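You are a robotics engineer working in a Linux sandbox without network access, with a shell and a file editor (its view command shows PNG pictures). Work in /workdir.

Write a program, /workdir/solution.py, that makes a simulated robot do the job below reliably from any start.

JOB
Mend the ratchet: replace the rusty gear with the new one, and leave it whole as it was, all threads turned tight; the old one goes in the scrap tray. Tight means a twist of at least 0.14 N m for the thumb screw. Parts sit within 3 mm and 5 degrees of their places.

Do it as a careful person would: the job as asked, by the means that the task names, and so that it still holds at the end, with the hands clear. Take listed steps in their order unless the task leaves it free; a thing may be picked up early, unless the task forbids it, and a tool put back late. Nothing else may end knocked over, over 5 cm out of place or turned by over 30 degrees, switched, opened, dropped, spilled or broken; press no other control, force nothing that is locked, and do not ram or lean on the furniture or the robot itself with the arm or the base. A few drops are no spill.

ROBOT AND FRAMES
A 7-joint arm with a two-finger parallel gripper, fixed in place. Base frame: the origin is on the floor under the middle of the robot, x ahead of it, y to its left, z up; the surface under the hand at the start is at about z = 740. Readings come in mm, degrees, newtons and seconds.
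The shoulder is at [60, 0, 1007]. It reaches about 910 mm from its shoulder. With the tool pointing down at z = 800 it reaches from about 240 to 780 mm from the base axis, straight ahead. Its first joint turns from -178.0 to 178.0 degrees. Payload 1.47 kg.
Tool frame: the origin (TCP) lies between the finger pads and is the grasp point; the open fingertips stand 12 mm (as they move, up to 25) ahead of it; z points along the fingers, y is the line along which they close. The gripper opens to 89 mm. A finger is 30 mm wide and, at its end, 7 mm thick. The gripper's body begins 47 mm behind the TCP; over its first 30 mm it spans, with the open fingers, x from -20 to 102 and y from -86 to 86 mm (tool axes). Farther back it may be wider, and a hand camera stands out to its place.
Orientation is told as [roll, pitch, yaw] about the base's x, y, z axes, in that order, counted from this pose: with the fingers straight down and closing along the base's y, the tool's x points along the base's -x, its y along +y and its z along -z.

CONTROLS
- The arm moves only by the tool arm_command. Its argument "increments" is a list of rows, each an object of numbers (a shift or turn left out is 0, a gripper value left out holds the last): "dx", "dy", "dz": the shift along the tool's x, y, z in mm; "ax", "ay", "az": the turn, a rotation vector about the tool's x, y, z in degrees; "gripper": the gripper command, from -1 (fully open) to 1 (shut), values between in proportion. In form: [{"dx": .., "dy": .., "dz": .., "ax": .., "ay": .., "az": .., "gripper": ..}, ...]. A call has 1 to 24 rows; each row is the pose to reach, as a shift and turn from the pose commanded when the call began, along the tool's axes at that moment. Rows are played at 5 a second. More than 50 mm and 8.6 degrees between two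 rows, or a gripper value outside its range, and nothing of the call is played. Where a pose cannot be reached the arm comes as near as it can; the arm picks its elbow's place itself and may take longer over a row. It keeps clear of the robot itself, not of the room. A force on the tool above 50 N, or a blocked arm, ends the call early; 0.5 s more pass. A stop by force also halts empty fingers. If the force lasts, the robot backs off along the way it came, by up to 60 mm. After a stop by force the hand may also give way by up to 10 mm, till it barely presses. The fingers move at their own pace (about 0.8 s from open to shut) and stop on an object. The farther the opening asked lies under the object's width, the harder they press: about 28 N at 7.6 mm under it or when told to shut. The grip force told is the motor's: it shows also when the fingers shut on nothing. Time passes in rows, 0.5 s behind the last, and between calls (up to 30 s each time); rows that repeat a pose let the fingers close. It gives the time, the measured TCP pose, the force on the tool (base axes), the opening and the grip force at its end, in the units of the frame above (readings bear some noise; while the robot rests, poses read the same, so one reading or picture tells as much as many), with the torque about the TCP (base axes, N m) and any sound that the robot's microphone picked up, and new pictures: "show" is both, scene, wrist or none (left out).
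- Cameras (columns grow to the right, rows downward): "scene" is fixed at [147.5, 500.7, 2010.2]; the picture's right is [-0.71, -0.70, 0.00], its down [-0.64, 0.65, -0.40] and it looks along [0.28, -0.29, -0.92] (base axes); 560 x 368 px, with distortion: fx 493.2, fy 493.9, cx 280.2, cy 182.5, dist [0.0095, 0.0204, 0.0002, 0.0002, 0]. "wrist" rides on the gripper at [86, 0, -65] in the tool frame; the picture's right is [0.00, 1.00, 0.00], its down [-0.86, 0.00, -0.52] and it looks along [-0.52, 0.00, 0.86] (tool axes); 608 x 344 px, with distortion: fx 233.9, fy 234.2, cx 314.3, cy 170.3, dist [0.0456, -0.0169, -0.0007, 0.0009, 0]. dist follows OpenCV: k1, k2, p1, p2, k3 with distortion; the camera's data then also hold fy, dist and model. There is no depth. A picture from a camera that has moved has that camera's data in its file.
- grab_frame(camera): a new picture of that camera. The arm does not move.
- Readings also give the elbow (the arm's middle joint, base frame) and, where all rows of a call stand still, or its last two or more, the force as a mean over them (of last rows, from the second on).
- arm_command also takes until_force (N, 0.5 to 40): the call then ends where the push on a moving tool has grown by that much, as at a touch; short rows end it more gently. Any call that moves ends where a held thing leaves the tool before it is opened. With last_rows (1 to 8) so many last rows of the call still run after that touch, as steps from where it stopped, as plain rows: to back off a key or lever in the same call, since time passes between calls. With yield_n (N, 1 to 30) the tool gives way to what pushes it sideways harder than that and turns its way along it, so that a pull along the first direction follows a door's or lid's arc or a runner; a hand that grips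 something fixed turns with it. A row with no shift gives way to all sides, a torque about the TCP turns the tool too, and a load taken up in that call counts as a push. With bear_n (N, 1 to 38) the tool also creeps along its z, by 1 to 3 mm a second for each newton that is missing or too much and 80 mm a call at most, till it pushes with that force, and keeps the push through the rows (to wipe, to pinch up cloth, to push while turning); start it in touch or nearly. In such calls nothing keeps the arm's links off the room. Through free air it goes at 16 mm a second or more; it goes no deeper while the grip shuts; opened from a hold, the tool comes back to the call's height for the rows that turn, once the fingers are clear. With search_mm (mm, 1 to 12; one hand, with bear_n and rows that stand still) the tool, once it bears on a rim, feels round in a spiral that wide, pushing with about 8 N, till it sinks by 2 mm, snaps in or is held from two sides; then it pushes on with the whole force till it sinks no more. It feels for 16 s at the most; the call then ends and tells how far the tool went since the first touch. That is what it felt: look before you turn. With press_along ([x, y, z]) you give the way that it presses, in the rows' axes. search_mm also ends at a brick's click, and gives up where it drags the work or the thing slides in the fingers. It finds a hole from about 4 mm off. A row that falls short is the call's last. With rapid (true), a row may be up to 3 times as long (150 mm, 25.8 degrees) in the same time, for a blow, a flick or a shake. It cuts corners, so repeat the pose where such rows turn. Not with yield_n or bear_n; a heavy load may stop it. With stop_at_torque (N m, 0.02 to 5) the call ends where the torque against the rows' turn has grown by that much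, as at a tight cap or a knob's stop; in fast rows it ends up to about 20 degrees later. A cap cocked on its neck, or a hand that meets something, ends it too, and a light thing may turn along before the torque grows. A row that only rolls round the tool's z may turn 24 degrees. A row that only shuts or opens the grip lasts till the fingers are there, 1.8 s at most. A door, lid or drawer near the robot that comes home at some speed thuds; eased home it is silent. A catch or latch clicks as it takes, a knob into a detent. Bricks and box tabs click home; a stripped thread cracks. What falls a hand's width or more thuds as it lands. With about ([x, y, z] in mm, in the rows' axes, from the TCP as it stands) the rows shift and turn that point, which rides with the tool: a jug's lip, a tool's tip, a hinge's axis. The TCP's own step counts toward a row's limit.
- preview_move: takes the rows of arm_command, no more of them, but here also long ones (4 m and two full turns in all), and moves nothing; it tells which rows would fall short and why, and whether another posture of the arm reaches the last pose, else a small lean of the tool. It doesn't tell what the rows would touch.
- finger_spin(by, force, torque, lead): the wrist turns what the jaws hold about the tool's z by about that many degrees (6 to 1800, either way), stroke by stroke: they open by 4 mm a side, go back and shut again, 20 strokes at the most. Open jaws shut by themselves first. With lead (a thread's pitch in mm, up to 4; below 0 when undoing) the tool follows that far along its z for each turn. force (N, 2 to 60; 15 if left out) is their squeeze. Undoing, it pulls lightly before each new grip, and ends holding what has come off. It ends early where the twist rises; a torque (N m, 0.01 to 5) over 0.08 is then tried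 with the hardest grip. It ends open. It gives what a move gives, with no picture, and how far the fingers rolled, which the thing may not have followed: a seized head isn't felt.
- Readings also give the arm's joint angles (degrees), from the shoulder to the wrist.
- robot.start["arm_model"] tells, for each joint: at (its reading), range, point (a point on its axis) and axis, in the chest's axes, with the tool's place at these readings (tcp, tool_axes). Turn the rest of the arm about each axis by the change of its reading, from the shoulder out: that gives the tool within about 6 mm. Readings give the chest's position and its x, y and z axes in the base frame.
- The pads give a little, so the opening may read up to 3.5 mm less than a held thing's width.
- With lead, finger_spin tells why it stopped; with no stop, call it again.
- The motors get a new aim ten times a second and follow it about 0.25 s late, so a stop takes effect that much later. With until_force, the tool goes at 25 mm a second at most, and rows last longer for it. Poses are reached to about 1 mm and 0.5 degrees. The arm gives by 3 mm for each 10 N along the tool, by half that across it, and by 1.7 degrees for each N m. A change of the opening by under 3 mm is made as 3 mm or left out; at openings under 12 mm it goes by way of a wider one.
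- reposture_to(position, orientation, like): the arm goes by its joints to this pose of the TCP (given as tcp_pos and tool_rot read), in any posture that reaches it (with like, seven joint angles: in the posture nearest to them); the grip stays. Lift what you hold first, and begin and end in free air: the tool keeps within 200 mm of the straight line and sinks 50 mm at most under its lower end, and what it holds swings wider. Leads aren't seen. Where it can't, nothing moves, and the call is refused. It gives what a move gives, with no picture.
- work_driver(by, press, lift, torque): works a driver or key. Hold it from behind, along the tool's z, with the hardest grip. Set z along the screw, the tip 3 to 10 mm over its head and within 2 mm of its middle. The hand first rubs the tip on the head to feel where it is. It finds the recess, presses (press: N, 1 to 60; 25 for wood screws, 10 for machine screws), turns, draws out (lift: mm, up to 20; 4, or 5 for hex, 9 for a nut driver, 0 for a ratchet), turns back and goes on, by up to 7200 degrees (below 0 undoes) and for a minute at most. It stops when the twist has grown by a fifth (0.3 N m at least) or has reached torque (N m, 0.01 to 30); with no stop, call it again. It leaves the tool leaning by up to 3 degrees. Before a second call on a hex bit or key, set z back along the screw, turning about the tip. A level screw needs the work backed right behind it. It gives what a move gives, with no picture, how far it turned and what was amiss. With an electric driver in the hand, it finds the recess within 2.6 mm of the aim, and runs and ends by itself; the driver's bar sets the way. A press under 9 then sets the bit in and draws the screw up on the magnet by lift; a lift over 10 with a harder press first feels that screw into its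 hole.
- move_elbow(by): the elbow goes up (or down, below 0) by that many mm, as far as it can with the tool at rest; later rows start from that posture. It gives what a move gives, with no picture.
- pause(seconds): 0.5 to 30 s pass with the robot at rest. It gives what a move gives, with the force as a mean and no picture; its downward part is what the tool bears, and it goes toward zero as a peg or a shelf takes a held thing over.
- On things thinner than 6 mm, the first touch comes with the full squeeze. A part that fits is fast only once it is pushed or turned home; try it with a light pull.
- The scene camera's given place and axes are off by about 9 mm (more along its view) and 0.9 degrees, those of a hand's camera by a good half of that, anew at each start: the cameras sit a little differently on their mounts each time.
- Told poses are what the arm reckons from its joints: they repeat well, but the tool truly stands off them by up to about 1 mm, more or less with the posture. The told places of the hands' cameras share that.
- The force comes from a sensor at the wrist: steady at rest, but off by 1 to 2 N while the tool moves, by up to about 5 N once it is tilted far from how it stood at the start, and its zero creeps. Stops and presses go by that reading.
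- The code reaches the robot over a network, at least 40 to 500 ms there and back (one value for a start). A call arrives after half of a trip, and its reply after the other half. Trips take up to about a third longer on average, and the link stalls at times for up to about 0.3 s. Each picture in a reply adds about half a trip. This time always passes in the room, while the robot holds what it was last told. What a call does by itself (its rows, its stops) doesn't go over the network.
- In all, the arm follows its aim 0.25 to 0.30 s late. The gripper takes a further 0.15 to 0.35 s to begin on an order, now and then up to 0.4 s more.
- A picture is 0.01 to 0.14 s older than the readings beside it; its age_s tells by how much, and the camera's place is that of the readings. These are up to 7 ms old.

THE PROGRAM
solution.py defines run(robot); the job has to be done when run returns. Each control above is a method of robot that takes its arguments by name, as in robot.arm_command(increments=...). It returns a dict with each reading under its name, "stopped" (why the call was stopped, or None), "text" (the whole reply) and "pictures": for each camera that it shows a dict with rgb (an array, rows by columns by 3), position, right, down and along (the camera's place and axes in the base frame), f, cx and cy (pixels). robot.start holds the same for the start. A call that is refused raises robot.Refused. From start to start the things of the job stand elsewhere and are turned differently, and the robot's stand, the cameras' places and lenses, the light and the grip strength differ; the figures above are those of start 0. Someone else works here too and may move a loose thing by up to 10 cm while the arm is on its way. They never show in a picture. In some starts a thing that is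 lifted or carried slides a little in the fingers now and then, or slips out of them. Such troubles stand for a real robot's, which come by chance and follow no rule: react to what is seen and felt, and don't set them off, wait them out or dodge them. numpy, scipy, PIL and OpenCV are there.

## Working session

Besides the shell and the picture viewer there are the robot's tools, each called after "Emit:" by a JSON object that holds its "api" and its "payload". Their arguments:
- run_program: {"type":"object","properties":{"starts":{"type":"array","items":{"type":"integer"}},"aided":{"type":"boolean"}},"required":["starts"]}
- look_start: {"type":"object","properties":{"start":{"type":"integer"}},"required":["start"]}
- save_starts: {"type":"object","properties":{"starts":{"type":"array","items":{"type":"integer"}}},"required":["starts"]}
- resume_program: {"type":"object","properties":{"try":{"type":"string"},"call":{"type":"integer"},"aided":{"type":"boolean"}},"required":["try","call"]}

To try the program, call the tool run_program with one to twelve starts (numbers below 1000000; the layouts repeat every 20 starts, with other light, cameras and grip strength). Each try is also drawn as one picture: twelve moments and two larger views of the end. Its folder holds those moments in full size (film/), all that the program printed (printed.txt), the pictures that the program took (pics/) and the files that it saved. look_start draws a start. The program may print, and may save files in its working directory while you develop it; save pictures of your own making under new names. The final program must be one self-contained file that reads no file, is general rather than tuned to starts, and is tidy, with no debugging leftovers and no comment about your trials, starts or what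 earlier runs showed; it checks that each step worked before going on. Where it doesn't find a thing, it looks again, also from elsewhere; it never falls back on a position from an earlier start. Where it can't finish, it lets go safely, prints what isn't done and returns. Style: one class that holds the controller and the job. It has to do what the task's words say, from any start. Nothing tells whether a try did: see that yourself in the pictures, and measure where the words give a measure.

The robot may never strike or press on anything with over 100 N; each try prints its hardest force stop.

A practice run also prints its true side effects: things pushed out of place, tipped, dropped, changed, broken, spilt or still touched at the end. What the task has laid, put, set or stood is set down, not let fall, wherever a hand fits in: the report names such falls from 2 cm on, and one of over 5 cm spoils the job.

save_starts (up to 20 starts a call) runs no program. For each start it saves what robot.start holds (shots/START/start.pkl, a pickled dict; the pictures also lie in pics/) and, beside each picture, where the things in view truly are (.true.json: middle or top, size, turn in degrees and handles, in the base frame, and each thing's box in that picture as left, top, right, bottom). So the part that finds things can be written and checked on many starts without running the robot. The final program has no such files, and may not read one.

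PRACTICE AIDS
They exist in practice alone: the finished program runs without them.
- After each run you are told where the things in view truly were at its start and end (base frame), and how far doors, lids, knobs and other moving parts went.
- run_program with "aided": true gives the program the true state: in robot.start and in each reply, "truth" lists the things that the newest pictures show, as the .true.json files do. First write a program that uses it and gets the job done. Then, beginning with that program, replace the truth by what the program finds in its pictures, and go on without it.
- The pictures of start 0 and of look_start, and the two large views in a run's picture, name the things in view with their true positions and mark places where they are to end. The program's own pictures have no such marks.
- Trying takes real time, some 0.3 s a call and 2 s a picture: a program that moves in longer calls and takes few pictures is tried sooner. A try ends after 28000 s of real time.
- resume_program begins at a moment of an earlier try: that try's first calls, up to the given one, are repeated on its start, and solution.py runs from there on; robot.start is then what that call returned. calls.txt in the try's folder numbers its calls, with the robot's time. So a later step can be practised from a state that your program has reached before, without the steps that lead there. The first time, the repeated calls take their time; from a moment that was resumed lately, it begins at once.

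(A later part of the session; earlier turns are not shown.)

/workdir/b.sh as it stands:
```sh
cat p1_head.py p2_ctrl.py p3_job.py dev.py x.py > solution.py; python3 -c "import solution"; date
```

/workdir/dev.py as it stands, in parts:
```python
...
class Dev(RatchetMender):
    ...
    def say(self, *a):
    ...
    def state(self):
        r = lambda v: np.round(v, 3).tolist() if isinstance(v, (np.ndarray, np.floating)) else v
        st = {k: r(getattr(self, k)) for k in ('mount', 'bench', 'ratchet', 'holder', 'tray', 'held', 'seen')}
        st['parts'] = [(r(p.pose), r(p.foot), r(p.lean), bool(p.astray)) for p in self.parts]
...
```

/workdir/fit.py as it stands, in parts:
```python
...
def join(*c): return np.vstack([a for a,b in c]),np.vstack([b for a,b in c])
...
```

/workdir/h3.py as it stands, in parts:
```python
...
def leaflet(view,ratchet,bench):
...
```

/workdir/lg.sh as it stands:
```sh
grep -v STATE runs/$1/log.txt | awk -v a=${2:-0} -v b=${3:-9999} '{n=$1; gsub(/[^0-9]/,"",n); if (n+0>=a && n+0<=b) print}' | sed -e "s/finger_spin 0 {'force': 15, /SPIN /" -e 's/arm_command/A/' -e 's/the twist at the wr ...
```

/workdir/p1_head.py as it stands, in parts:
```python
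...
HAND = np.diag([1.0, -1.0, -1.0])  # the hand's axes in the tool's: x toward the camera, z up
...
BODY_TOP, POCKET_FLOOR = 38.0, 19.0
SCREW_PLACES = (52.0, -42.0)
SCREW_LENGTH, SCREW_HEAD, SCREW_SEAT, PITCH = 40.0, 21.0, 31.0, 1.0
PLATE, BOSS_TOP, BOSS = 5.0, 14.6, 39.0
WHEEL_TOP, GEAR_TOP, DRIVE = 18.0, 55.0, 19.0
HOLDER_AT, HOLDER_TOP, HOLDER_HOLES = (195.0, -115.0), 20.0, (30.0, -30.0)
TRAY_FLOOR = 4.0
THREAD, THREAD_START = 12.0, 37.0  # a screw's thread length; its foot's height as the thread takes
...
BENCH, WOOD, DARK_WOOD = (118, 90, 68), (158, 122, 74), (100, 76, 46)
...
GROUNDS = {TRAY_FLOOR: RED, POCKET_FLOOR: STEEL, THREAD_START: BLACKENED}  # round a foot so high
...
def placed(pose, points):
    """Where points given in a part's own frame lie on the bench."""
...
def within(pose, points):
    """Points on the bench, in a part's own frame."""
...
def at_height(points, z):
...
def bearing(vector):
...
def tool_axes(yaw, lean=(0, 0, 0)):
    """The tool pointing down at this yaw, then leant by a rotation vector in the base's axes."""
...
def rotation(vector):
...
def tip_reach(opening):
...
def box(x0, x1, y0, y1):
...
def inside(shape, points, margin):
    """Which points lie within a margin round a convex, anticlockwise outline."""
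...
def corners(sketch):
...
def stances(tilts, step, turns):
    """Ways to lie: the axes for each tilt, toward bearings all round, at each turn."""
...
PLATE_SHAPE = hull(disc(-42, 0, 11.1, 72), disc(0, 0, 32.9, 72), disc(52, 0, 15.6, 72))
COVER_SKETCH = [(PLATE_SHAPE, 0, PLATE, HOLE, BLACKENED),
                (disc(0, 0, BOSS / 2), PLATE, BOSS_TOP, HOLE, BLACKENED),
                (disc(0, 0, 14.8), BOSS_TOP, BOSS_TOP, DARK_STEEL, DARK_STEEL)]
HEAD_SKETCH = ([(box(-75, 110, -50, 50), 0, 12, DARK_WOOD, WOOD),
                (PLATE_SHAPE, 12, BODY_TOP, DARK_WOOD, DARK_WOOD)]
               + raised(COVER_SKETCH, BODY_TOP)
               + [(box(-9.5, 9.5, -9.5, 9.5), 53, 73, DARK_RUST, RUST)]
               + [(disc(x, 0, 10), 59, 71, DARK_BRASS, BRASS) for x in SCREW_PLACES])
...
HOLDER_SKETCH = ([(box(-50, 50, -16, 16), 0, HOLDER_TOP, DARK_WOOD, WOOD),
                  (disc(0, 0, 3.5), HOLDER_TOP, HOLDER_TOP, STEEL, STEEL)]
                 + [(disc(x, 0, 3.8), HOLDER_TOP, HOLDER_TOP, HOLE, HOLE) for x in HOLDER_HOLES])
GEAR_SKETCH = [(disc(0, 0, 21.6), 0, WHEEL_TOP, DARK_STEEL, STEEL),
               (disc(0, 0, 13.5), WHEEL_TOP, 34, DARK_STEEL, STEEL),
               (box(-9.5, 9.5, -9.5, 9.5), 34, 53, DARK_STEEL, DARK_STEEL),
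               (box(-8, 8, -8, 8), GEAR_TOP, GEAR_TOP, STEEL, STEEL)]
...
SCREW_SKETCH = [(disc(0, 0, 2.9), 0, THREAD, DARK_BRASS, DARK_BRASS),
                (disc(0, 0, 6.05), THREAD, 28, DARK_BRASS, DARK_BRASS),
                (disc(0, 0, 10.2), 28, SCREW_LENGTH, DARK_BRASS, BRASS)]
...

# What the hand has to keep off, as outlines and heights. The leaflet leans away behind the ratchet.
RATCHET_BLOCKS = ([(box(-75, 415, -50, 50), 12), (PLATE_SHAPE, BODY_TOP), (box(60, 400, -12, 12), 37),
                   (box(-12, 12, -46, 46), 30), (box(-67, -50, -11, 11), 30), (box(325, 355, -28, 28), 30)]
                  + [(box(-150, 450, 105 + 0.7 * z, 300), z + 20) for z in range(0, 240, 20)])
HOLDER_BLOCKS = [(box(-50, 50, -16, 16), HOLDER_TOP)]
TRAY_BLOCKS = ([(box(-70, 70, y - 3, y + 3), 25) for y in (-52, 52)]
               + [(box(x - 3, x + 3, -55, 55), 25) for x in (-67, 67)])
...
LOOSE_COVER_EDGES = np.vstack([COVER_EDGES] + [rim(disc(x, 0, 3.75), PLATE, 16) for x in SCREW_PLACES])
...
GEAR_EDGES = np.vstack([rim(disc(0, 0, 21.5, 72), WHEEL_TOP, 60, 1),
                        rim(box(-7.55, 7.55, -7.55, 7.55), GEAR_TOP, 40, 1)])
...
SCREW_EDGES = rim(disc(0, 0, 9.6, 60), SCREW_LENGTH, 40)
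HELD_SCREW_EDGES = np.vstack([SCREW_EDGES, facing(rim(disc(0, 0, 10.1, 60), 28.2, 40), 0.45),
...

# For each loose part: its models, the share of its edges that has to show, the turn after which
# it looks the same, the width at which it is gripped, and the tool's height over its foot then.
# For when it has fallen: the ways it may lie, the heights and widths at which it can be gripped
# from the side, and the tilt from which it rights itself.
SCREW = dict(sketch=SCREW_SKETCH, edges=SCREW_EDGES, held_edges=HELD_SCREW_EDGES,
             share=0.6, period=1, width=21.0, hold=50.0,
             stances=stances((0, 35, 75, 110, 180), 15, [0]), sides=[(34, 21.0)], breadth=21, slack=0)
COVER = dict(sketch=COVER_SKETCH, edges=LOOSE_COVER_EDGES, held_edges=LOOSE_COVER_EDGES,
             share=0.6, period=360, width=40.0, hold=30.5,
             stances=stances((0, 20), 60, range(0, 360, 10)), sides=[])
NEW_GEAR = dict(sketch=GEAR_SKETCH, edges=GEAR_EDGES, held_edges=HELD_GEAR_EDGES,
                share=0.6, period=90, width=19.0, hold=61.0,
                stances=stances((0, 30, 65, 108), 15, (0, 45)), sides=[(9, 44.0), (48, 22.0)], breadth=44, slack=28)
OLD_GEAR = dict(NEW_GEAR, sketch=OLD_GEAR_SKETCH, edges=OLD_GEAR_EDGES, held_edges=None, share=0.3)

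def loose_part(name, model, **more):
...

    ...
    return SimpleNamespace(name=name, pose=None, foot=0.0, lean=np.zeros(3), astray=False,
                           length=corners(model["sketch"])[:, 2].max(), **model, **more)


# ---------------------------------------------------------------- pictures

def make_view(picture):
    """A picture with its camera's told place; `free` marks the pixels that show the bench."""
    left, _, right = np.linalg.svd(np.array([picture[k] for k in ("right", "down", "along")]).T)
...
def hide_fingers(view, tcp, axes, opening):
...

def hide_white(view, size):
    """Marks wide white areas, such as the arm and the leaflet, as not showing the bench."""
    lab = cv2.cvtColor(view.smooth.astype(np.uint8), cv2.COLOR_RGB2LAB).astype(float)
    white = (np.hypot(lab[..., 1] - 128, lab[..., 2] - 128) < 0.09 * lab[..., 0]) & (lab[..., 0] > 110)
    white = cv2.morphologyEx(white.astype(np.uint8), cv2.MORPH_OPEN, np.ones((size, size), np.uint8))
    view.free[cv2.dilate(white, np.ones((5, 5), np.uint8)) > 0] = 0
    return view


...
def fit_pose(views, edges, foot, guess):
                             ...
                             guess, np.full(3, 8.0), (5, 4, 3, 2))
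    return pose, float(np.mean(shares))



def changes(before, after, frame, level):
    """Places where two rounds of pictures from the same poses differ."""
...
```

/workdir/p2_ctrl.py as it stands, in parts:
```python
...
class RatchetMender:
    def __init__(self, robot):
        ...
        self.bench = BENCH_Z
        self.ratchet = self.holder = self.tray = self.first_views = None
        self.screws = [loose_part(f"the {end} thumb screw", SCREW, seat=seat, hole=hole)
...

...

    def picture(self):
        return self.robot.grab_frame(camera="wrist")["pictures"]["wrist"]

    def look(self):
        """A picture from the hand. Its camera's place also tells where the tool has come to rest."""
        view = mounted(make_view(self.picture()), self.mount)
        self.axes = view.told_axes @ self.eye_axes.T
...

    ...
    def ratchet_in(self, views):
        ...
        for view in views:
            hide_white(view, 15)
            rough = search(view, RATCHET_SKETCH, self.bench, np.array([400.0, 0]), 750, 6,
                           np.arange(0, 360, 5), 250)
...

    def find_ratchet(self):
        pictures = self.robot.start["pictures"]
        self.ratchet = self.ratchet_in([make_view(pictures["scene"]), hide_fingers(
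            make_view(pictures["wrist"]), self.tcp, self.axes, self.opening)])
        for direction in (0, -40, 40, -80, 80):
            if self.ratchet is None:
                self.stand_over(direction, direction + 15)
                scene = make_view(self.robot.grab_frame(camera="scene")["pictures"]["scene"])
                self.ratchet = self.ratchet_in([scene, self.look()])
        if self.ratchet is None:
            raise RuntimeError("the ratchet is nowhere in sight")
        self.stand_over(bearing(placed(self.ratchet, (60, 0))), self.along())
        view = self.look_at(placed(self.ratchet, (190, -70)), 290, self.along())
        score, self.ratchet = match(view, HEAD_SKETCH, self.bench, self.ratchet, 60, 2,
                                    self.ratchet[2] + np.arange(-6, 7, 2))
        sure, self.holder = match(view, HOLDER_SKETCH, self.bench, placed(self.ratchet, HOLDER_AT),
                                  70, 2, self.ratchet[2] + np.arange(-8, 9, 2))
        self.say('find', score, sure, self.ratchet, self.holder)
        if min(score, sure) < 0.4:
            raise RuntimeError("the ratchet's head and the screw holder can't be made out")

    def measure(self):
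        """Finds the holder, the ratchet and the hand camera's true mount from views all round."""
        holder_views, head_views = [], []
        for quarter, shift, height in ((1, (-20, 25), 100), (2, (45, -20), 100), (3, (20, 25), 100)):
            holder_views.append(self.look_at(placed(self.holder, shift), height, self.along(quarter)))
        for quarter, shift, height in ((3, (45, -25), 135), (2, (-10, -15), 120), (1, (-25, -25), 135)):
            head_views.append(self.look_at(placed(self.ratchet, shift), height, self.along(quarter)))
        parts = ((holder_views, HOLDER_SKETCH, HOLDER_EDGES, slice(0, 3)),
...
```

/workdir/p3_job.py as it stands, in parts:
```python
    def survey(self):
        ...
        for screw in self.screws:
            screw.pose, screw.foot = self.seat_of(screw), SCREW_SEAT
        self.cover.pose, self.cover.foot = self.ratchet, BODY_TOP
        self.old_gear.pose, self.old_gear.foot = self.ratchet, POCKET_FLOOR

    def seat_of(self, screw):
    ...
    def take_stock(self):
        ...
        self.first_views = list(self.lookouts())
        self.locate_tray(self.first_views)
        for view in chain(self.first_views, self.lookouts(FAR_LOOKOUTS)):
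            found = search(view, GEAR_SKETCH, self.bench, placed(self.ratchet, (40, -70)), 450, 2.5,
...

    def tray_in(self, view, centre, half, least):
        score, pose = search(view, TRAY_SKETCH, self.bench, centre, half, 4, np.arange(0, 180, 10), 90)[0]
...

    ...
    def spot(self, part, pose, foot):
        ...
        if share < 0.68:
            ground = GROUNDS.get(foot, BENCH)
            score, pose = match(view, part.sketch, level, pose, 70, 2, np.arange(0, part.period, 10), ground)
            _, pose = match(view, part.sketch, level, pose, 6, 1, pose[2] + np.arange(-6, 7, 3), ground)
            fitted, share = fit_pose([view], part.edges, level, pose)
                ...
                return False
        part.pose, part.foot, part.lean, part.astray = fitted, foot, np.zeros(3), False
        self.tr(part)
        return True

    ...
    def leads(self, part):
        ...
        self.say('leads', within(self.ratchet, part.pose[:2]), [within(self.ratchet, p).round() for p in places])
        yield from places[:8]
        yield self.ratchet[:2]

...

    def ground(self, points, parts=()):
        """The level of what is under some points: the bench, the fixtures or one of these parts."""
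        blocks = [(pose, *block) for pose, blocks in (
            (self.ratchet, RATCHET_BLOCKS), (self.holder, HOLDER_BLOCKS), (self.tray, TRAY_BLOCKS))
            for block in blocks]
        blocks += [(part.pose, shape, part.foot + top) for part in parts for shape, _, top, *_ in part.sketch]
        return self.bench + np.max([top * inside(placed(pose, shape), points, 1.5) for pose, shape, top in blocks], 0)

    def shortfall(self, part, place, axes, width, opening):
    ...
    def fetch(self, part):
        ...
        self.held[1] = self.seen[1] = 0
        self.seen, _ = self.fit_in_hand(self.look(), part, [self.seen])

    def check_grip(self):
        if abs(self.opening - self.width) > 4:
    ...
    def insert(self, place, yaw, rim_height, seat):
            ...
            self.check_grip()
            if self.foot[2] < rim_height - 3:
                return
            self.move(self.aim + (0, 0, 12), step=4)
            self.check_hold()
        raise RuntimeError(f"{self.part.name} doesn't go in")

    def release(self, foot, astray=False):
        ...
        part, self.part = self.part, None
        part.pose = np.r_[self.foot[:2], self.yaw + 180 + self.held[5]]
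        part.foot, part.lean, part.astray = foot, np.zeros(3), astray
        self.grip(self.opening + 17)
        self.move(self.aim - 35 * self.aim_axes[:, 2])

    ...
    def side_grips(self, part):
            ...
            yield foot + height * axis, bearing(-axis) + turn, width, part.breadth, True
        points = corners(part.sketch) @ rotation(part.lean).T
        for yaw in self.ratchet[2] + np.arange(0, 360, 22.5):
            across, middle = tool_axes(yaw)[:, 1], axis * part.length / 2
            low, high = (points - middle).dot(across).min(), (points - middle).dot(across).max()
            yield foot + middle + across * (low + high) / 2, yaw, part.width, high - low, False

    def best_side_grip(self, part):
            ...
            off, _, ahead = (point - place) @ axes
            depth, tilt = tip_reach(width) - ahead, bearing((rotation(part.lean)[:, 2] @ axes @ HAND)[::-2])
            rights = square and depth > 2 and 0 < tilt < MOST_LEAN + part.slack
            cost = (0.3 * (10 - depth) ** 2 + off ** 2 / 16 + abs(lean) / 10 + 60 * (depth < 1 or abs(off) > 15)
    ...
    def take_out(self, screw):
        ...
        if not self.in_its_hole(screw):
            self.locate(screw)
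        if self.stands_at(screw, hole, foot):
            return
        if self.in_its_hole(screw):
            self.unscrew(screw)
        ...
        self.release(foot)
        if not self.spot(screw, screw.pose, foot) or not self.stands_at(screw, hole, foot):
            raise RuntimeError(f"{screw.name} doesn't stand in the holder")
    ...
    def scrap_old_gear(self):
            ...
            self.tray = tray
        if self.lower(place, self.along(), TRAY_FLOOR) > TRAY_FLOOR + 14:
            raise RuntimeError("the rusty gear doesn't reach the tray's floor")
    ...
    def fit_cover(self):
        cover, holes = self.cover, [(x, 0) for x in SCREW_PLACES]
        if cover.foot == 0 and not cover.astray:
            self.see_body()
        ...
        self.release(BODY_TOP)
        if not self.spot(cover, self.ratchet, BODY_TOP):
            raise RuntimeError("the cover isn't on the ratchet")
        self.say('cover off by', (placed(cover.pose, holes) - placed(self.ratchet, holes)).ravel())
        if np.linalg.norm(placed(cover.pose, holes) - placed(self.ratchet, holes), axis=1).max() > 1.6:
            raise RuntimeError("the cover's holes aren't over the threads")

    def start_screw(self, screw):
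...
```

```bash
cd /workdir && sh lg.sh 026_start63 140 166 200; echo; sh lg.sh 026_start68 178 200 200; echo; sh lg.sh 026_start73 190 208 200
```

```text
    #140 A 1 {} t508 [421.4, -100.5, 771.4] [-0.2, -0.3, 89.8] F[0.2, 0.3, -0.7] T0 w57.7/0 j-12.6,71.8 e1293
    #141 A 1 {} t508.9 [420.8, -100.8, 806] [-0.5, 0.1, 90.3] F[0.1, 0.2, -0.2] T-0.02 w57.7/0.1 j-13.3,74.2 e1301
[141] DONE take_cover_off
    #142 A 4 {} t510.4 [420.8, -101, 920.8] [-0.2, -0.2, 90.2] F[0.1, 0.4, -0.1] T-0.01 w57.7/0 j-12,77 e1303
    #143 A 10 {} t513 [571.9, 110.1, 1040.5] [0.1, 0.1, 90] F[-0.1, 0.2, -0.5] T-0.01 w88.4/0.1 j3.3,102.5 e1288
[144] tray 0.78 [680.28 288.33  90.  ]
[144] T scrap tray [([680, 290, 752], -90, 0)]
[144] room [0, 0, 0, 0]
    #145 A 7 {} t515.9 [631.4, 90, 856.4] [0.3, -0.2, 90] F[0.6, 0.3, -0.2] T-0.01 w35.9/0 j1.5,99.2 e1243
    #146 A 1 {} t516.8 [631.3, 90.2, 856.7] [-0.1, 0.1, 90] F[0.3, -0.1, -0.4] T-0.01 w35.9/0 j1.4,99.6 e1244
    #147 A 3 {uf: 6} t519.1 [631.3, 89.9, 821] [-0.1, 0.1, 90.1] F[0.3, 0.2, -0.1] T-0.01 w35.9/0 j1.2,99.6 e1234
    #149 A 1 {} t520.7 [631.2, 90, 821.3] [-0.2, 0.1, 90.1] F[-0.5, 0.1, 0] T0 w18.9/27 j1.2,99.6 e1234
    #151 A 6 {uf: 12} t522.8 [631.2, 89.8, 846.2] [0.1, -0.1, 90.1] F[-0.2, 0.4, -3.4] T-0.01 w18.9/26.7 j1.2,99.2 e1241
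    #152 A 3 {} t524.1 [630.8, 89.4, 881.6] [-0.1, 0.2, 90] F[0.2, -0.2, -3.4] T-0.02 w18.9/26.6 j1,99.4 e1250
    #153 A 10 {} t526.7 [679, 288.4, 882.1] [-0.1, 0.1, 90] F[0.3, 0.1, -2.9] T-0.02 w18.9/27.3 j2.8,116 e1158
    #155 A 3 {} t528.1 [680.4, 288.6, 842.6] [-0.1, 0.1, 90] F[0.1, 0.4, -3.2] T-0.02 w18.9/27.2 j2.5,116 e1148
[157] tray 0.43 [681.78 282.83  90.  ]
[157] T scrap tray [([680, 290, 752], -90, 0)]
    #158 A 20 {uf: 4} t532.1 [680.4, 288.6, 819.8] [-0.1, 0.1, 90.5] F[0.5, 0.4, -1.5] T-0.01 w18.9/26.6 j2.4,115.5 e1142 stopped in row 15: TOUCH
[158] lowered [680.51 288.66  17.8 ] 4
[158] T rusty gear [([679, 288, 772], -89, 0)]
    #159 A 1 {} t533.4 [680.4, 288.6, 819.9] [-0.1, 0.1, 90.5] F[0.6, 0.1, -0.1] T-0.02 w35.5/0.2 j2.4,115.5 e1142
    #160 A 2 {} t534.5 [680, 288.6, 855.2] [-0.3, -0.2, 90] F[0, 0, 0] T-0.02 w35.5/0.1 j2.3,115.7 e1154
    #161 A 2 {} t535.5 [680, 288.4, 919.4] [0, -0.1, 90] F[0.7, 0.3, -0.9] T-0.02 w35.5/0.1 j2.1,115.5 e1158
    #162 A 8 {} t537.7 [571.3, 110, 1042.1] [0, 0.1, 90.2] F[0.1, 0.1, -0.2] T-0.01 w88.8/0 j-1.6,101.8 e1289
[163] tray 0.61 [680.28 288.33  90.  ]
[163] T scrap tray [([680, 290, 752], -90, 0)]
    #164 A 10 {} t541.4 [680.5, 303.9, 855.8] [0, 0, 90.2] F[0.3, 0.5, 0.5] T-0.02 w88.8/0 j1.6,116.5 e1141
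[165] spot the rusty gear [681.18 288.28 272.34] 0.57
[165]   or 0.72 [681.2  288.31   0.96] 0.52
[165] T rusty gear [([680, 288, 771], -89, 0)]
[165] T rusty gear [([680, 288, 771], -89, 0)]
[165] DONE scrap_old_gear
    #166 A 7 {} t543.7 [630.4, 104.4, 855.5] [0, 0.1, 90.2] F[0, 0.4, 0.1] T-0.02 w88.8/0 j0.6,100.4 e1243

[178] in hand the new gear (3, 1.5, 3, 0.5, 4, 2) [ -0.19   0.22 -61.04  -0.19  -0.56  -0.16] 0.94
[178] T new gear [([617, 196, 767], -112, 0)]
    #179 A 1 {} t574.8 [616.7, 196, 800.5] [0, -0.1, 68.6] F[0.9, 0.4, 0.5] T0 w18.9/20.6 j-9.5,126.1 e1219
[180] in hand the new gear (3, 1.5, 3, 0.5, 4, 2) [ -0.21  -0.18 -61.12  -0.17  -0.53   0.  ] 0.99
[180] T new gear [([617, 196, 768], -111, 0)]
    #181 A 6 {uf: 12} t577.1 [616.6, 195.7, 825.5] [0.2, 0.1, 68.6] F[0.2, 0.1, -3] T0 w18.9/20.5 j-10,126.4 e1227
    #182 A 4 {} t578.6 [616.4, 195.8, 880.8] [0.1, 0.1, 68.6] F[0.1, 0.3, -3.5] T0 w18.9/20.3 j-10.6,127.1 e1241
    #183 A 8 {} t580.9 [679.8, 39.8, 880.3] [-0.4, -0.2, 89.7] F[0.1, 0.2, -2.9] T-0.01 w18.9/21.3 j-10.1,90.1 e1221
[184] in hand the new gear (0, 0, 0, 0, 0, 0) [ -0.21  -0.18 -61.12  -0.17  -0.53   0.  ] 0.85
[184] T new gear [([680, 40, 847], -90, 0)]
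    #185 A 3 {} t582.5 [679.5, 40.4, 847.1] [0, -0.2, 90.1] F[0.4, 0.2, -3.4] T0 w18.9/20.8 j-9.8,89.4 e1212
[186] in hand the new gear (0, 0, 0, 0, 0, 0) [ -0.21  -0.18 -61.12  -0.17  -0.53   0.  ] 0.9
[186] T new gear [([680, 40, 814], -90, 0)]
    #187 A 2 {uf: 4} t584 [679.6, 40.5, 841.6] [0, -0.2, 90] F[0.2, 0.3, -3.5] T-0.01 w18.9/20.7 j-9.7,89.4 e1211
    #188 A 2 {uf: 4} t585.1 [679.2, 39.4, 841.7] [0, -0.2, 90] F[0.6, 0.4, -3.1] T0 w18.9/20.3 j-9.7,89.3 e1211
    #189 A 2 {uf: 4} t586.2 [679.8, 40.4, 841.6] [0, -0.2, 90.1] F[0.1, 0.5, -3.1] T-0.01 w18.9/20.9 j-9.7,89.4 e1211
    #190 A 2 {uf: 4} t587.4 [679.7, 40.3, 841.6] [0, -0.2, 90] F[0.2, 0.6, -3] T-0.01 w18.9/21.4 j-9.7,89.4 e1211
    #191 A 15 {uf: 4} t589.1 [679.8, 39.8, 836.4] [-0.4, -0.1, 90] F[0.1, 0.3, -3.3] T-0.01 w18.9/21.2 j-9.8,89.4 e1210 stopped in row 5: TOUCH
[191] lowered [680.23  40.08  35.9 ] 19
[191] T new gear [([680, 40, 804], -90, 0)]
    #192 A 12 {uf: 6} t592.4 [679.7, 40.2, 819.6] [0.2, 0.2, 90.1] F[-0.2, 0.9, -1.3] T0.01 w18.9/20.8 j-9.7,89.4 e1203 stopped in row 12: TOUCH
[192] lowered [679.49  40.16  19.1 ] 19
[192] T new gear [([680, 40, 787], -90, 0)]
    #193 A 1 {} t593.7 [679.8, 40.2, 819.8] [0.2, 0.2, 90.1] F[0.2, 0.6, 0.2] T-0.01 w35.5/0.1 j-9.7,89.4 e1203
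    #194 A 2 {} t594.9 [679.2, 39.8, 854] [-0.3, -0.1, 90.1] F[-0.2, 0.9, 0] T-0.01 w35.5/0 j-10.1,89.4 e1215
    #195 A 2 {} t596.5 [679.1, 54.9, 854.3] [-0.1, -0.2, 90] F[0.4, 0.5, 0.1] T-0.01 w88.7/0.1 j-9.8,90.9 e1214
[196] spot the new gear [679.87  40.27 270.16] 0.81
[196] T new gear [([680, 40, 786], -90, 0)]
[196] DONE fit_new_gear
    #197 A 2 {} t597.9 [679.2, 54.9, 854.5] [-0.1, -0.2, 90] F[0.3, 0.5, 0] T-0.01 w88.7/0 j-9.8,90.9 e1214
[198] body [679.61  40.13 269.97] 0.95
    #199 A 10 {} t600.9 [470, -134.3, 855.1] [-0.1, 0.2, 89.6] F[0.4, 0.5, 0.1] T-0.01 w88.7/0.1 j-19.8,71.6 e1298
[200] spot the cover [ 470.07 -150.14  269.64] 0.91
[200] T cover plate [([470, -158, 747], -90, 0)]
[200] room [0, 0, 0, 0, 0, 0, 0]

    #190 A 6 {uf: 12} t563.2 [485.5, 334, 825.7] [0.2, -0.2, 63.5] F[-0.1, 0.3, -2.7] T0 w18.9/25.9 j3.2,155.6 e1255
    #191 A 4 {} t564.6 [485.3, 333.8, 880.5] [0, 0.1, 63.4] F[-0.1, -0.2, -2.5] T0 w18.9/25.7 j3.1,155.6 e1268
    #192 A 13 {} t567.8 [630.7, 90.7, 881.6] [-0.2, 0.2, 90.2] F[0.3, 0.4, -2.8] T0 w18.9/25.7 j-2.6,98.2 e1250
[193] in hand the new gear (0, 0, 0, 0, 0, 0) [ -0.22  -0.3  -61.06  -0.17  -0.16   0.14] 0.82
[193] T new gear [([631, 90, 848], -90, 0)]
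    #194 A 3 {} t569.2 [630.9, 90.6, 846.9] [-0.3, 0.2, 90.2] F[-0.2, 0.3, -2.8] T0 w18.9/25.2 j-2.6,98.1 e1242
[195] in hand the new gear (0, 0, 0, 0, 0, 0) [ -0.22  -0.3  -61.06  -0.17  -0.16   0.14] 0.82
[195] T new gear [([631, 90, 813], -90, 0)]
    #196 A 2 {uf: 4} t570.4 [630.6, 90.7, 842.3] [0.3, 0, 90.2] F[-0.1, 0, -3.1] T0.01 w18.9/26.1 j-2.5,97.9 e1240
    #197 A 2 {uf: 4} t571.4 [630.6, 90.6, 842.3] [0.2, 0, 90.2] F[0, 0.2, -3] T0.01 w18.9/26.2 j-2.5,97.9 e1240
    #198 A 2 {uf: 4} t572.4 [630.7, 90.3, 842.1] [0.1, 0.3, 90.4] F[0.2, 0.2, -3] T0.01 w18.9/26.3 j-2.6,97.9 e1240
    #199 A 2 {uf: 4} t573.4 [629.4, 90.2, 841.8] [0.1, 0.3, 90.4] F[0, 0.1, -2.8] T0 w18.9/26.2 j-2.6,97.9 e1241
    #200 A 14 {uf: 4} t575.5 [630, 90.6, 831.8] [0.1, 0.2, 90.4] F[-0.3, 1, -2.9] T0 w18.9/25.7 j-2.6,97.8 e1237 stopped in row 7: TOUCH
[200] lowered [629.89  90.73  30.8 ] 19
[200] T new gear [([630, 90, 798], -90, 0)]
    #201 A 9 {uf: 6} t577.9 [630.2, 90.5, 820.4] [-0.4, 0.2, 89.9] F[-0.1, 1.7, -2] T0.01 w18.9/26 j-2.7,98.2 e1235 stopped in row 9: TOUCH
[201] lowered [630.62  90.63  19.4 ] 19
[201] T new gear [([630, 90, 787], -90, 0)]
    #202 A 1 {} t579.1 [630.3, 90.5, 820.5] [-0.4, 0.2, 89.9] F[-0.1, 0.2, 0.4] T0.01 w35.1/0 j-2.7,98.2 e1235
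    #203 A 1 {} t579.9 [629.9, 90.3, 855.1] [0.3, 0.5, 90.4] F[-0.1, 1.1, 0.8] T0.02 w35.1/0 j-3,98 e1243
    #204 A 2 {} t581.5 [630.5, 105.6, 855.8] [0, -0.1, 90.4] F[-0.2, 0.2, 0.3] T0 w88.8/0.1 j-2.5,99.1 e1242
[205] spot the new gear [630.74  90.48 269.96] 0.82
[205] T new gear [([630, 90, 786], -90, 0)]
[205] DONE fit_new_gear
    #206 A 2 {} t582.6 [630.4, 105.6, 855.7] [0, -0.1, 90.4] F[-0.1, 0.3, 0.3] T0 w88.8/0.2 j-2.5,99.1 e1242
[207] body [630.5   90.37 270.27] 0.96
    #208 A 10 {} t585.4 [421.9, -85.7, 855.2] [-0.1, -0.1, 90.4] F[-0.2, 0, 0.5] T0 w88.8/0 j-12.9,78.4 e1304
```

```bash
cd /workdir && mkdir -p bak && cp p1_head.py p2_ctrl.py p3_job.py dev.py bak/ && python3 - <<'E'
import re
def sub(path, old, new, count=1):
    s = open(path).read()
    assert s.count(old) >= 1, (path, old)
    assert count != 1 or s.count(old) == 1, (path, old, s.count(old))
    open(path, 'w').write(s.replace(old, new))

P1, P2, P3 = 'p1_head.py', 'p2_ctrl.py', 'p3_job.py'
# leaflet
sub(P1, '''# What the hand has to keep off, as outlines and heights. The leaflet leans away behind the ratchet.
RATCHET_BLOCKS = ([(box(-75, 415, -50, 50), 12), (PLATE_SHAPE, BODY_TOP), (box(60, 400, -12, 12), 37),
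                   (box(-12, 12, -46, 46), 30), (box(-67, -50, -11, 11), 30), (box(325, 355, -28, 28), 30)]
                  + [(box(-150, 450, 105 + 0.7 * z, 300), z + 20) for z in range(0, 240, 20)])
''', '''# What the hand has to keep off, as outlines and heights. The leaflet leans back from its lower edge.
RATCHET_BLOCKS = [(box(-75, 415, -50, 50), 12), (PLATE_SHAPE, BODY_TOP), (box(60, 400, -12, 12), 37),
                  (box(-12, 12, -46, 46), 30), (box(-67, -50, -11, 11), 30), (box(325, 355, -28, 28), 30)]
LEAFLET_BLOCKS = [(box(-250, 450, 0.7 * z - 3, 200), z + 20) for z in range(0, 260, 20)]
''')
sub(P1, '''def hide_white(view, size):
    """Marks wide white areas, such as the arm and the leaflet, as not showing the bench."""
''', '''def white_areas(view, size):
    """The pixels of wide white things, such as the arm and the leaflet."""
''')
sub(P1, '''    view.free[cv2.dilate(white, np.ones((5, 5), np.uint8)) > 0] = 0
    return view
''', '''    return cv2.dilate(white, np.ones((5, 5), np.uint8))
''')
sub(P2, "            hide_white(view, 15)\n", "            view.free[white_areas(view, 15) > 0] = 0\n")
sub(P2, "self.ratchet = self.holder = self.tray = self.first_views = None", "self.ratchet = self.holder = self.tray = self.leaflet = self.first_views = None")
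sub(P3, '''        self.locate_tray(self.first_views)
''', '''        self.locate_leaflet(self.first_views)
        self.locate_tray(self.first_views)
''')
sub(P3, '''    def tray_in(self, view''', '''    def locate_leaflet(self, views):
        """Notes the line along which the white leaflet stands behind the ratchet, if one shows."""
        grid = plan_grid(self.ratchet, (-120, 60), (300, 220), 4)
        masks = [sample(white_areas(view, 9) & view.free, project(view, at_height(grid, self.bench)),
                        cv2.INTER_NEAREST) for view in views]
        white = max(masks, key=np.sum)
        columns = np.flatnonzero(white.sum(0) > 5)
        if len(columns) >= 20:
            x, y = within(self.ratchet, grid[white.argmax(0)[columns], columns]).T
            gap, turn = least_squares(lambda line: line[0] + np.radians(line[1]) * x - y,
                                      (np.median(y), 0), loss="cauchy", f_scale=3).x
            self.leaflet = np.r_[placed(self.ratchet, (0, gap)), self.ratchet[2] + turn]
            self.say('leaflet', gap, turn)

    def tray_in(self, view''')
sub(P3, '''        blocks = [(pose, *block) for pose, blocks in (
            (self.ratchet, RATCHET_BLOCKS), (self.holder, HOLDER_BLOCKS), (self.tray, TRAY_BLOCKS))
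            for block in blocks]
        blocks += [(part.pose, shape, part.foot + top) for part in parts for shape, _, top, *_ in part.sketch]
        return self.bench + np.max([top * inside(placed(pose, shape), points, 1.5) for pose, shape, top in blocks], 0)
''', '''        things = [(self.ratchet, RATCHET_BLOCKS), (self.holder, HOLDER_BLOCKS),
                  (self.tray, TRAY_BLOCKS), (self.leaflet, LEAFLET_BLOCKS)]
        things += [(part.pose, [(shape, part.foot + top) for shape, _, top, *_ in part.sketch])
                   for part in parts]
        return self.bench + np.max([top * inside(placed(pose, shape), points, 1.5)
                                    for pose, blocks in things if pose is not None
                                    for shape, top in blocks], 0)
''')
# stances, leads
sub(P1, "stances((0, 30, 65, 108), 15, (0, 45))", "stances((0, 30, 65, 108, 130), 15, (0, 45))")
sub(P3, "        yield from places[:8]\n", "        yield from places[:14]\n")
# pictured tilt
sub(P3, '''        self.seen, _ = self.fit_in_hand(self.look(), part, [self.seen])

    def check_grip''', '''        self.seen, share = self.fit_in_hand(self.look(), part, [self.seen])
        if share > 0.7 and abs(self.seen[4] - self.held[4]) > 5:
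            self.held = self.seen.copy()

    def check_grip''')
# insertion must end on a seat
sub(P3, '''            if self.foot[2] < rim_height - 3:
                return
''', '''            if seat - 4.5 < self.foot[2] < rim_height - 3:
                return
''')
sub(P3, '''            self.move(self.aim + (0, 0, 12), step=4)
''', '''            self.draw_up(rim_height + 10 - self.foot[2])
''')
sub(P3, "> TRAY_FLOOR + 14:", "> TRAY_FLOOR + 18:")
# cover check
sub(P3, '''        cover, holes = self.cover, [(x, 0) for x in SCREW_PLACES]
        if cover.foot == 0''', '''        cover = self.cover
        if cover.foot == 0''')
sub(P3, '''        if not self.spot(cover, self.ratchet, BODY_TOP):
            raise RuntimeError("the cover isn't on the ratchet")
        self.say('cover off by', (placed(cover.pose, holes) - placed(self.ratchet, holes)).ravel())
        if np.linalg.norm(placed(cover.pose, holes) - placed(self.ratchet, holes), axis=1).max() > 1.6:
            raise RuntimeError("the cover's holes aren't over the threads")
''', '''        if not self.cover_is_on():
            raise RuntimeError("the cover's holes aren't over the threads")

    def cover_is_on(self):
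        """Looks whether the cover lies on the ratchet with its holes over the threads."""
        holes = [(x, 0) for x in SCREW_PLACES]
        if not self.spot(self.cover, self.ratchet, BODY_TOP):
            return False
        gaps = placed(self.cover.pose, holes) - placed(self.ratchet, holes)
        self.say('cover off by', gaps.ravel())
        return np.linalg.norm(gaps, axis=1).max() < 1.6
''')
sub(P3, '''        self.locate(screw)
        if self.in_its_hole(screw):
            self.reach_for(screw, self.along())
''', '''        strayed = screw.astray
        self.locate(screw)
        if strayed and not self.cover_is_on() and not any(map(self.in_its_hole, self.screws)):
            self.fit_cover()
        if self.in_its_hole(screw):
            self.reach_for(screw, self.along())
''')
# finding the ratchet from more places
s = open(P2).read()
a, b = s.index("    def find_ratchet(self):"), s.index("    def measure(self):")
s = s[:a] + '''    def find_ratchet(self):
        """Finds the ratchet and the screw holder roughly; looks from elsewhere if need be."""
        pictures = self.robot.start["pictures"]
        views = [make_view(pictures["scene"]),
                 hide_fingers(make_view(pictures["wrist"]), self.tcp, self.axes, self.opening)]
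        for direction in (0, -40, 40, -80, 80, 0):
            self.ratchet = self.ratchet_in(views)
            if self.ratchet is not None and self.close_in():
                return
            self.stand_over(direction, direction + 15)
            views = [make_view(self.picture("scene")), self.look()]
        raise RuntimeError("the ratchet and the screw holder are nowhere in sight")

    def close_in(self):
        """Looks down on the ratchet. True if its head and the screw holder can be made out."""
        self.stand_over(bearing(placed(self.ratchet, (60, 0))), self.along())
        for place in ((190, -70), (130, -140), (240, 0)):
            view, turn = self.look_at(placed(self.ratchet, place), 290, self.along()), self.ratchet[2]
            found = [match(view, HEAD_SKETCH, self.bench, self.ratchet, 60, 2, turn + np.arange(-6, 7, 2)),
                     match(view, HOLDER_SKETCH, self.bench, placed(self.ratchet, HOLDER_AT), 90, 2,
                           turn + np.arange(-10, 11, 2))]
            self.say('find', found)
            if all(score > 0.4 for score, _ in found):
                self.ratchet, self.holder = (pose for _, pose in found)
                return True
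        return False

''' + s[b:]
s = s.replace('''    def picture(self):
        return self.robot.grab_frame(camera="wrist")["pictures"]["wrist"]
''', '''    def picture(self, camera):
        return self.robot.grab_frame(camera=camera)["pictures"][camera]
''').replace("make_view(self.picture())", 'make_view(self.picture("wrist"))')
open(P2, 'w').write(s)
sub('dev.py', '''    def picture(self):
''', '''    def picture(self, camera):
        if camera != 'wrist': return super().picture(camera)
''')
sub('dev.py', "'holder', 'tray', 'held'", "'holder', 'tray', 'leaflet', 'held'")
E
echo 'def experiment(m): m.mend()' > x.py; sh b.sh; grep -h "find " runs/02[678]_*/log.txt | grep -v TROUB | awk '{print $3,$4}' | sort -n | head -3;  grep -h "find " runs/02[678]_*/log.txt | grep -v TROUB| awk '{print $4}' | sort -n | head -3
```

```text
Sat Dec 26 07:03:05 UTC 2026
0.57 0.87
0.59 0.86
0.6 0.86
0.82
0.84
0.86
```

```bash
cd /workdir && python3 - <<'E'
def sub(path, old, new):
    s = open(path).read()
    assert s.count(old) == 1, (path, old, s.count(old))
    open(path, 'w').write(s.replace(old, new))
P1, P2, P3 = 'p1_head.py', 'p2_ctrl.py', 'p3_job.py'
sub(P3, "self.draw_up(rim_height + 10 - self.foot[2])", "self.draw_up(12 + max(rim_height - self.foot[2], 0))")
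sub(P2, '''            found = [match(view, HEAD_SKETCH, self.bench, self.ratchet, 60, 2, turn + np.arange(-6, 7, 2)),
                     match(view, HOLDER_SKETCH, self.bench, placed(self.ratchet, HOLDER_AT), 90, 2,
                           turn + np.arange(-10, 11, 2))]
            self.say('find', found)
            if all(score > 0.4 for score, _ in found):
                self.ratchet, self.holder = (pose for _, pose in found)
                return True
''', '''            head_score, head = match(view, HEAD_SKETCH, self.bench, self.ratchet, 60, 2,
                                     turn + np.arange(-6, 7, 2))
            holder_score, holder = match(view, HOLDER_SKETCH, self.bench, placed(self.ratchet, HOLDER_AT),
                                         90, 2, turn + np.arange(-10, 11, 2))
            self.say('find', head_score, holder_score, head, holder)
            if head_score > 0.4 and holder_score > 0.55:
                self.ratchet, self.holder = head, holder
                return True
''')
E
cat > final.py <<'E'
import re
src = ''.join(open(p).read().rstrip('\n') + '\n' + sep for p, sep in (('p1_head.py', '\n\n'), ('p2_ctrl.py', ''), ('p3_job.py', '')))
keep = [l for l in src.split('\n') if not re.match(r'\s*(self\.(say|tr|state|peek)\(|del steps\[)', l)]
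out = '\n'.join(keep).rstrip('\n') + '\n\n\ndef run(robot):\n    RatchetMender(robot).mend()\n'
open('solution.py', 'w').write(out)
for i, l in enumerate(out.split('\n'), 1):
    if len(l) > 108: print(i, len(l), l)
print(len(out.split('\n')), 'lines')
E
python3 final.py; python3 -m pyflakes solution.py 2>&1 | head; python3 - <<'E'
import re,collections
s=open('/workdir/solution.py').read()
names=set(re.findall(r'^\s*def (\w+)',s,re.M))|set(re.findall(r'\b([A-Z][A-Z_]{2,})\b',s))
print([n for n in names if len(re.findall(r'\b'+n+r'\b',s))<2])
E
```

```text
189 111             rows += [[*corner, z, *corner / np.linalg.norm(corner), 0, 1] for z in np.arange(low + 1, high, 2)]
275 121                 stances=stances((0, 30, 65, 108, 130), 15, (0, 45)), sides=[(9, 44.0), (48, 22.0)], breadth=44, slack=28)
517 109     slopes = [np.linalg.norm(down * np.cos(a) - right * np.sin(a), axis=2) for a in np.arange(8) * np.pi / 8]
871 109             image, seen = plan_view(view, np.r_[place, self.ratchet[2]], (-70, -55), (85, 55), 3, self.bench)
886 109             score, pose = match(view, part.sketch, level, pose, 70, 2, np.arange(0, part.period, 10), ground)
904 114         return max(((share * self.has_room(part, *pose), *pose) for share, *pose in fits), key=lambda fit: fit[0])
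1169 112             cost = (0.3 * (10 - depth) ** 2 + off ** 2 / 16 + abs(lean) / 10 + 60 * (depth < 1 or abs(off) > 15)
1322 109         if not self.spot(gear, gear.pose, gear.foot) or not self.stands_at(gear, self.ratchet, POCKET_FLOOR):
1360 112         screw.pose, screw.foot, screw.lean, screw.astray = self.seat_of(screw), THREAD_START, np.zeros(3), False
1423 lines
python3.13: No module named pyflakes
['DRIVE', 'INTER_LINEAR', 'INTER_CUBIC', 'SCREW_HEAD', 'MORPH_OPEN', 'TM_CCOEFF_NORMED', 'run', 'INTER_AREA', '__init__']
```

```bash
cd /workdir && python3 - <<'E'
def sub(path, old, new):
    s = open(path).read()
    assert s.count(old) == 1, (path, old, s.count(old))
    open(path, 'w').write(s.replace(old, new))
P1, P2, P3 = 'p1_head.py', 'p2_ctrl.py', 'p3_job.py'
sub(P1, '''            rows += [[*corner, z, *corner / np.linalg.norm(corner), 0, 1] for z in np.arange(low + 1, high, 2)]
''', '''            outward = corner / np.linalg.norm(corner)
            rows += [[*corner, z, *outward, 0, 1] for z in np.arange(low + 1, high, 2)]
''')
sub(P1, '''# For each loose part: its models, the share of its edges that has to show, the turn after which
# it looks the same, the width at which it is gripped, and the tool's height over its foot then.
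# For when it has fallen: the ways it may lie, the heights and widths at which it can be gripped
# from the side, and the tilt from which it rights itself.
SCREW = dict(sketch=SCREW_SKETCH, edges=SCREW_EDGES, held_edges=HELD_SCREW_EDGES,
             share=0.6, period=1, width=21.0, hold=50.0,
             stances=stances((0, 35, 75, 110, 180), 15, [0]), sides=[(34, 21.0)], breadth=21, slack=0)
COVER = dict(sketch=COVER_SKETCH, edges=LOOSE_COVER_EDGES, held_edges=LOOSE_COVER_EDGES,
             share=0.6, period=360, width=40.0, hold=30.5,
             stances=stances((0, 20), 60, range(0, 360, 10)), sides=[])
NEW_GEAR = dict(sketch=GEAR_SKETCH, edges=GEAR_EDGES, held_edges=HELD_GEAR_EDGES,
                share=0.6, period=90, width=19.0, hold=61.0,
                stances=stances((0, 30, 65, 108, 130), 15, (0, 45)), sides=[(9, 44.0), (48, 22.0)], breadth=44, slack=28)
''', '''# A loose part has its models and these figures:
#   share    of its edges that has to show       period   the turn after which it looks the same
#   width    at which it is gripped              hold     the tool's height over its foot then
#   stances  the ways it may lie after a fall    sides    heights and widths for a grip from the side
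#   breadth  that such a grip has to clear       slack    the tilt from which it rights itself
SCREW = dict(sketch=SCREW_SKETCH, edges=SCREW_EDGES, held_edges=HELD_SCREW_EDGES,
             share=0.6, period=1, width=21.0, hold=50.0,
             stances=stances((0, 35, 75, 110, 180), 15, [0]),
             sides=[(34, 21.0)], breadth=21, slack=0)
COVER = dict(sketch=COVER_SKETCH, edges=LOOSE_COVER_EDGES, held_edges=LOOSE_COVER_EDGES,
             share=0.6, period=360, width=40.0, hold=30.5,
             stances=stances((0, 20), 60, range(0, 360, 10)), sides=[])
NEW_GEAR = dict(sketch=GEAR_SKETCH, edges=GEAR_EDGES, held_edges=HELD_GEAR_EDGES,
                share=0.6, period=90, width=19.0, hold=61.0,
                stances=stances((0, 30, 65, 108, 130), 15, (0, 45)),
                sides=[(9, 44.0), (48, 22.0)], breadth=44, slack=28)
''')
sub(P1, '''    slopes = [np.linalg.norm(down * np.cos(a) - right * np.sin(a), axis=2) for a in np.arange(8) * np.pi / 8]
''', '''    slopes = [np.linalg.norm(down * np.cos(angle) - right * np.sin(angle), axis=2)
              for angle in np.arange(8) * np.pi / 8]
''')
sub(P1, "SCREW_LENGTH, SCREW_HEAD, SCREW_SEAT, PITCH = 40.0, 21.0, 31.0, 1.0", "SCREW_LENGTH, SCREW_SEAT, PITCH = 40.0, 31.0, 1.0")
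sub(P1, "WHEEL_TOP, GEAR_TOP, DRIVE = 18.0, 55.0, 19.0", "WHEEL_TOP, GEAR_TOP = 18.0, 55.0")
sub(P1, "float(np.mean(shares))\n\n\n\ndef changes", "float(np.mean(shares))\n\n\ndef changes")
sub(P3, '''            image, seen = plan_view(view, np.r_[place, self.ratchet[2]], (-70, -55), (85, 55), 3, self.bench)
            colours = shades(image)[seen]
            if seen.mean() < 0.8:
                return np.inf
''', '''            frame = np.r_[place, self.ratchet[2]]
            image, seen = plan_view(view, frame, (-70, -55), (85, 55), 3, self.bench)
            if seen.mean() < 0.8:
                return np.inf
            colours = shades(image)[seen]
''')
sub(P3, '''            ground = GROUNDS.get(foot, BENCH)
            score, pose = match(view, part.sketch, level, pose, 70, 2, np.arange(0, part.period, 10), ground)
''', '''            ground, turns = GROUNDS.get(foot, BENCH), np.arange(0, part.period, 10)
            score, pose = match(view, part.sketch, level, pose, 70, 2, turns, ground)
''')
sub(P3, '''        return max(((share * self.has_room(part, *pose), *pose) for share, *pose in fits), key=lambda fit: fit[0])
''', '''        fits = [(share * self.has_room(part, foot, axes), foot, axes) for share, foot, axes in fits]
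        return max(fits, key=lambda fit: fit[0])
''')
sub(P3, '''            cost = (0.3 * (10 - depth) ** 2 + off ** 2 / 16 + abs(lean) / 10 + 60 * (depth < 1 or abs(off) > 15)
                    + (0.6''', '''            cost = (0.3 * (10 - depth) ** 2 + off ** 2 / 16 + abs(lean) / 10
                    + 60 * (depth < 1 or abs(off) > 15)
                    + (0.6''')
sub(P3, '''            depth, tilt = tip_reach(width) - ahead, bearing((rotation(part.lean)[:, 2] @ axes @ HAND)[::-2])
''', '''            forward, _, up = rotation(part.lean)[:, 2] @ axes @ HAND
            depth, tilt = tip_reach(width) - ahead, bearing((up, forward))
''')
sub(P3, '''            across, middle = tool_axes(yaw)[:, 1], axis * part.length / 2
            low, high = (points - middle).dot(across).min(), (points - middle).dot(across).max()
            yield foot + middle + across * (low + high) / 2, yaw, part.width, high - low, False
''', '''            across = tool_axes(yaw)[:, 1]
            low, high = np.sort((points - middle) @ across)[[0, -1]]
            yield foot + middle + across * (low + high) / 2, yaw, part.width, high - low, False
''')
sub(P3, '''        points = corners(part.sketch) @ rotation(part.lean).T
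        for yaw''', '''        points, middle = corners(part.sketch) @ rotation(part.lean).T, axis * part.length / 2
        for yaw''')
sub(P3, '''    def ground(self, points''', '''    def seen_at(self, part, place, foot):
        """Looks whether a part that was just set down stands where it should."""
        return self.spot(part, part.pose, foot) and self.stands_at(part, place, foot)

    def ground(self, points''')
sub(P3, "        if not self.spot(gear, gear.pose, gear.foot) or not self.stands_at(gear, self.ratchet, POCKET_FLOOR):", "        if not self.seen_at(gear, self.ratchet, POCKET_FLOOR):")
sub(P3, "        if not self.spot(screw, screw.pose, foot) or not self.stands_at(screw, hole, foot):", "        if not self.seen_at(screw, hole, foot):")
sub(P3, '''        screw.pose, screw.foot, screw.lean, screw.astray = self.seat_of(screw), THREAD_START, np.zeros(3), False
''', '''        note_upright(screw, self.seat_of(screw), THREAD_START)
''')
sub(P3, '''        part.pose, part.foot, part.lean, part.astray = fitted, foot, np.zeros(3), False
''', '''        note_upright(part, fitted, foot)
''')
sub(P3, '''        part.pose = np.r_[self.foot[:2], self.yaw + 180 + self.held[5]]
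        part.foot, part.lean, part.astray = foot, np.zeros(3), astray
''', '''        note_upright(part, np.r_[self.foot[:2], self.yaw + 180 + self.held[5]], foot, astray)
''')
sub(P3, '''            screw.pose, screw.foot = self.seat_of(screw), SCREW_SEAT
        self.cover.pose, self.cover.foot = self.ratchet, BODY_TOP
        self.old_gear.pose, self.old_gear.foot = self.ratchet, POCKET_FLOOR
''', '''            note_upright(screw, self.seat_of(screw), SCREW_SEAT)
        note_upright(self.cover, self.ratchet, BODY_TOP)
        note_upright(self.old_gear, self.ratchet, POCKET_FLOOR)
''')
sub(P1, '''**model, **more)

''', '''**model, **more)


def note_upright(part, pose, foot, astray=False):
    part.pose, part.foot, part.lean, part.astray = pose, foot, np.zeros(3), astray

''')
E
python3 final.py && python3 -c "import solution" && sed -n 268,300p solution.py
```

```text
1438 lines
#   breadth  that such a grip has to clear       slack    the tilt from which it rights itself
SCREW = dict(sketch=SCREW_SKETCH, edges=SCREW_EDGES, held_edges=HELD_SCREW_EDGES,
             share=0.6, period=1, width=21.0, hold=50.0,
             stances=stances((0, 35, 75, 110, 180), 15, [0]),
             sides=[(34, 21.0)], breadth=21, slack=0)
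COVER = dict(sketch=COVER_SKETCH, edges=LOOSE_COVER_EDGES, held_edges=LOOSE_COVER_EDGES,
             share=0.6, period=360, width=40.0, hold=30.5,
             stances=stances((0, 20), 60, range(0, 360, 10)), sides=[])
NEW_GEAR = dict(sketch=GEAR_SKETCH, edges=GEAR_EDGES, held_edges=HELD_GEAR_EDGES,
                share=0.6, period=90, width=19.0, hold=61.0,
                stances=stances((0, 30, 65, 108, 130), 15, (0, 45)),
                sides=[(9, 44.0), (48, 22.0)], breadth=44, slack=28)
OLD_GEAR = dict(NEW_GEAR, sketch=OLD_GEAR_SKETCH, edges=OLD_GEAR_EDGES, held_edges=None, share=0.3)


def loose_part(name, model, **more):
    """A part and where it was last known: its foot's pose and height, and its lean.

    It is astray when it has to be sought.
    """
    return SimpleNamespace(name=name, pose=None, foot=0.0, lean=np.zeros(3), astray=False,
                           length=corners(model["sketch"])[:, 2].max(), **model, **more)


def note_upright(part, pose, foot, astray=False):
    part.pose, part.foot, part.lean, part.astray = pose, foot, np.zeros(3), astray


# ---------------------------------------------------------------- pictures

def make_view(picture):
    """A picture with its camera's told place; `free` marks the pixels that show the bench."""
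    left, _, right = np.linalg.svd(np.array([picture[k] for k in ("right", "down", "along")]).T)
```

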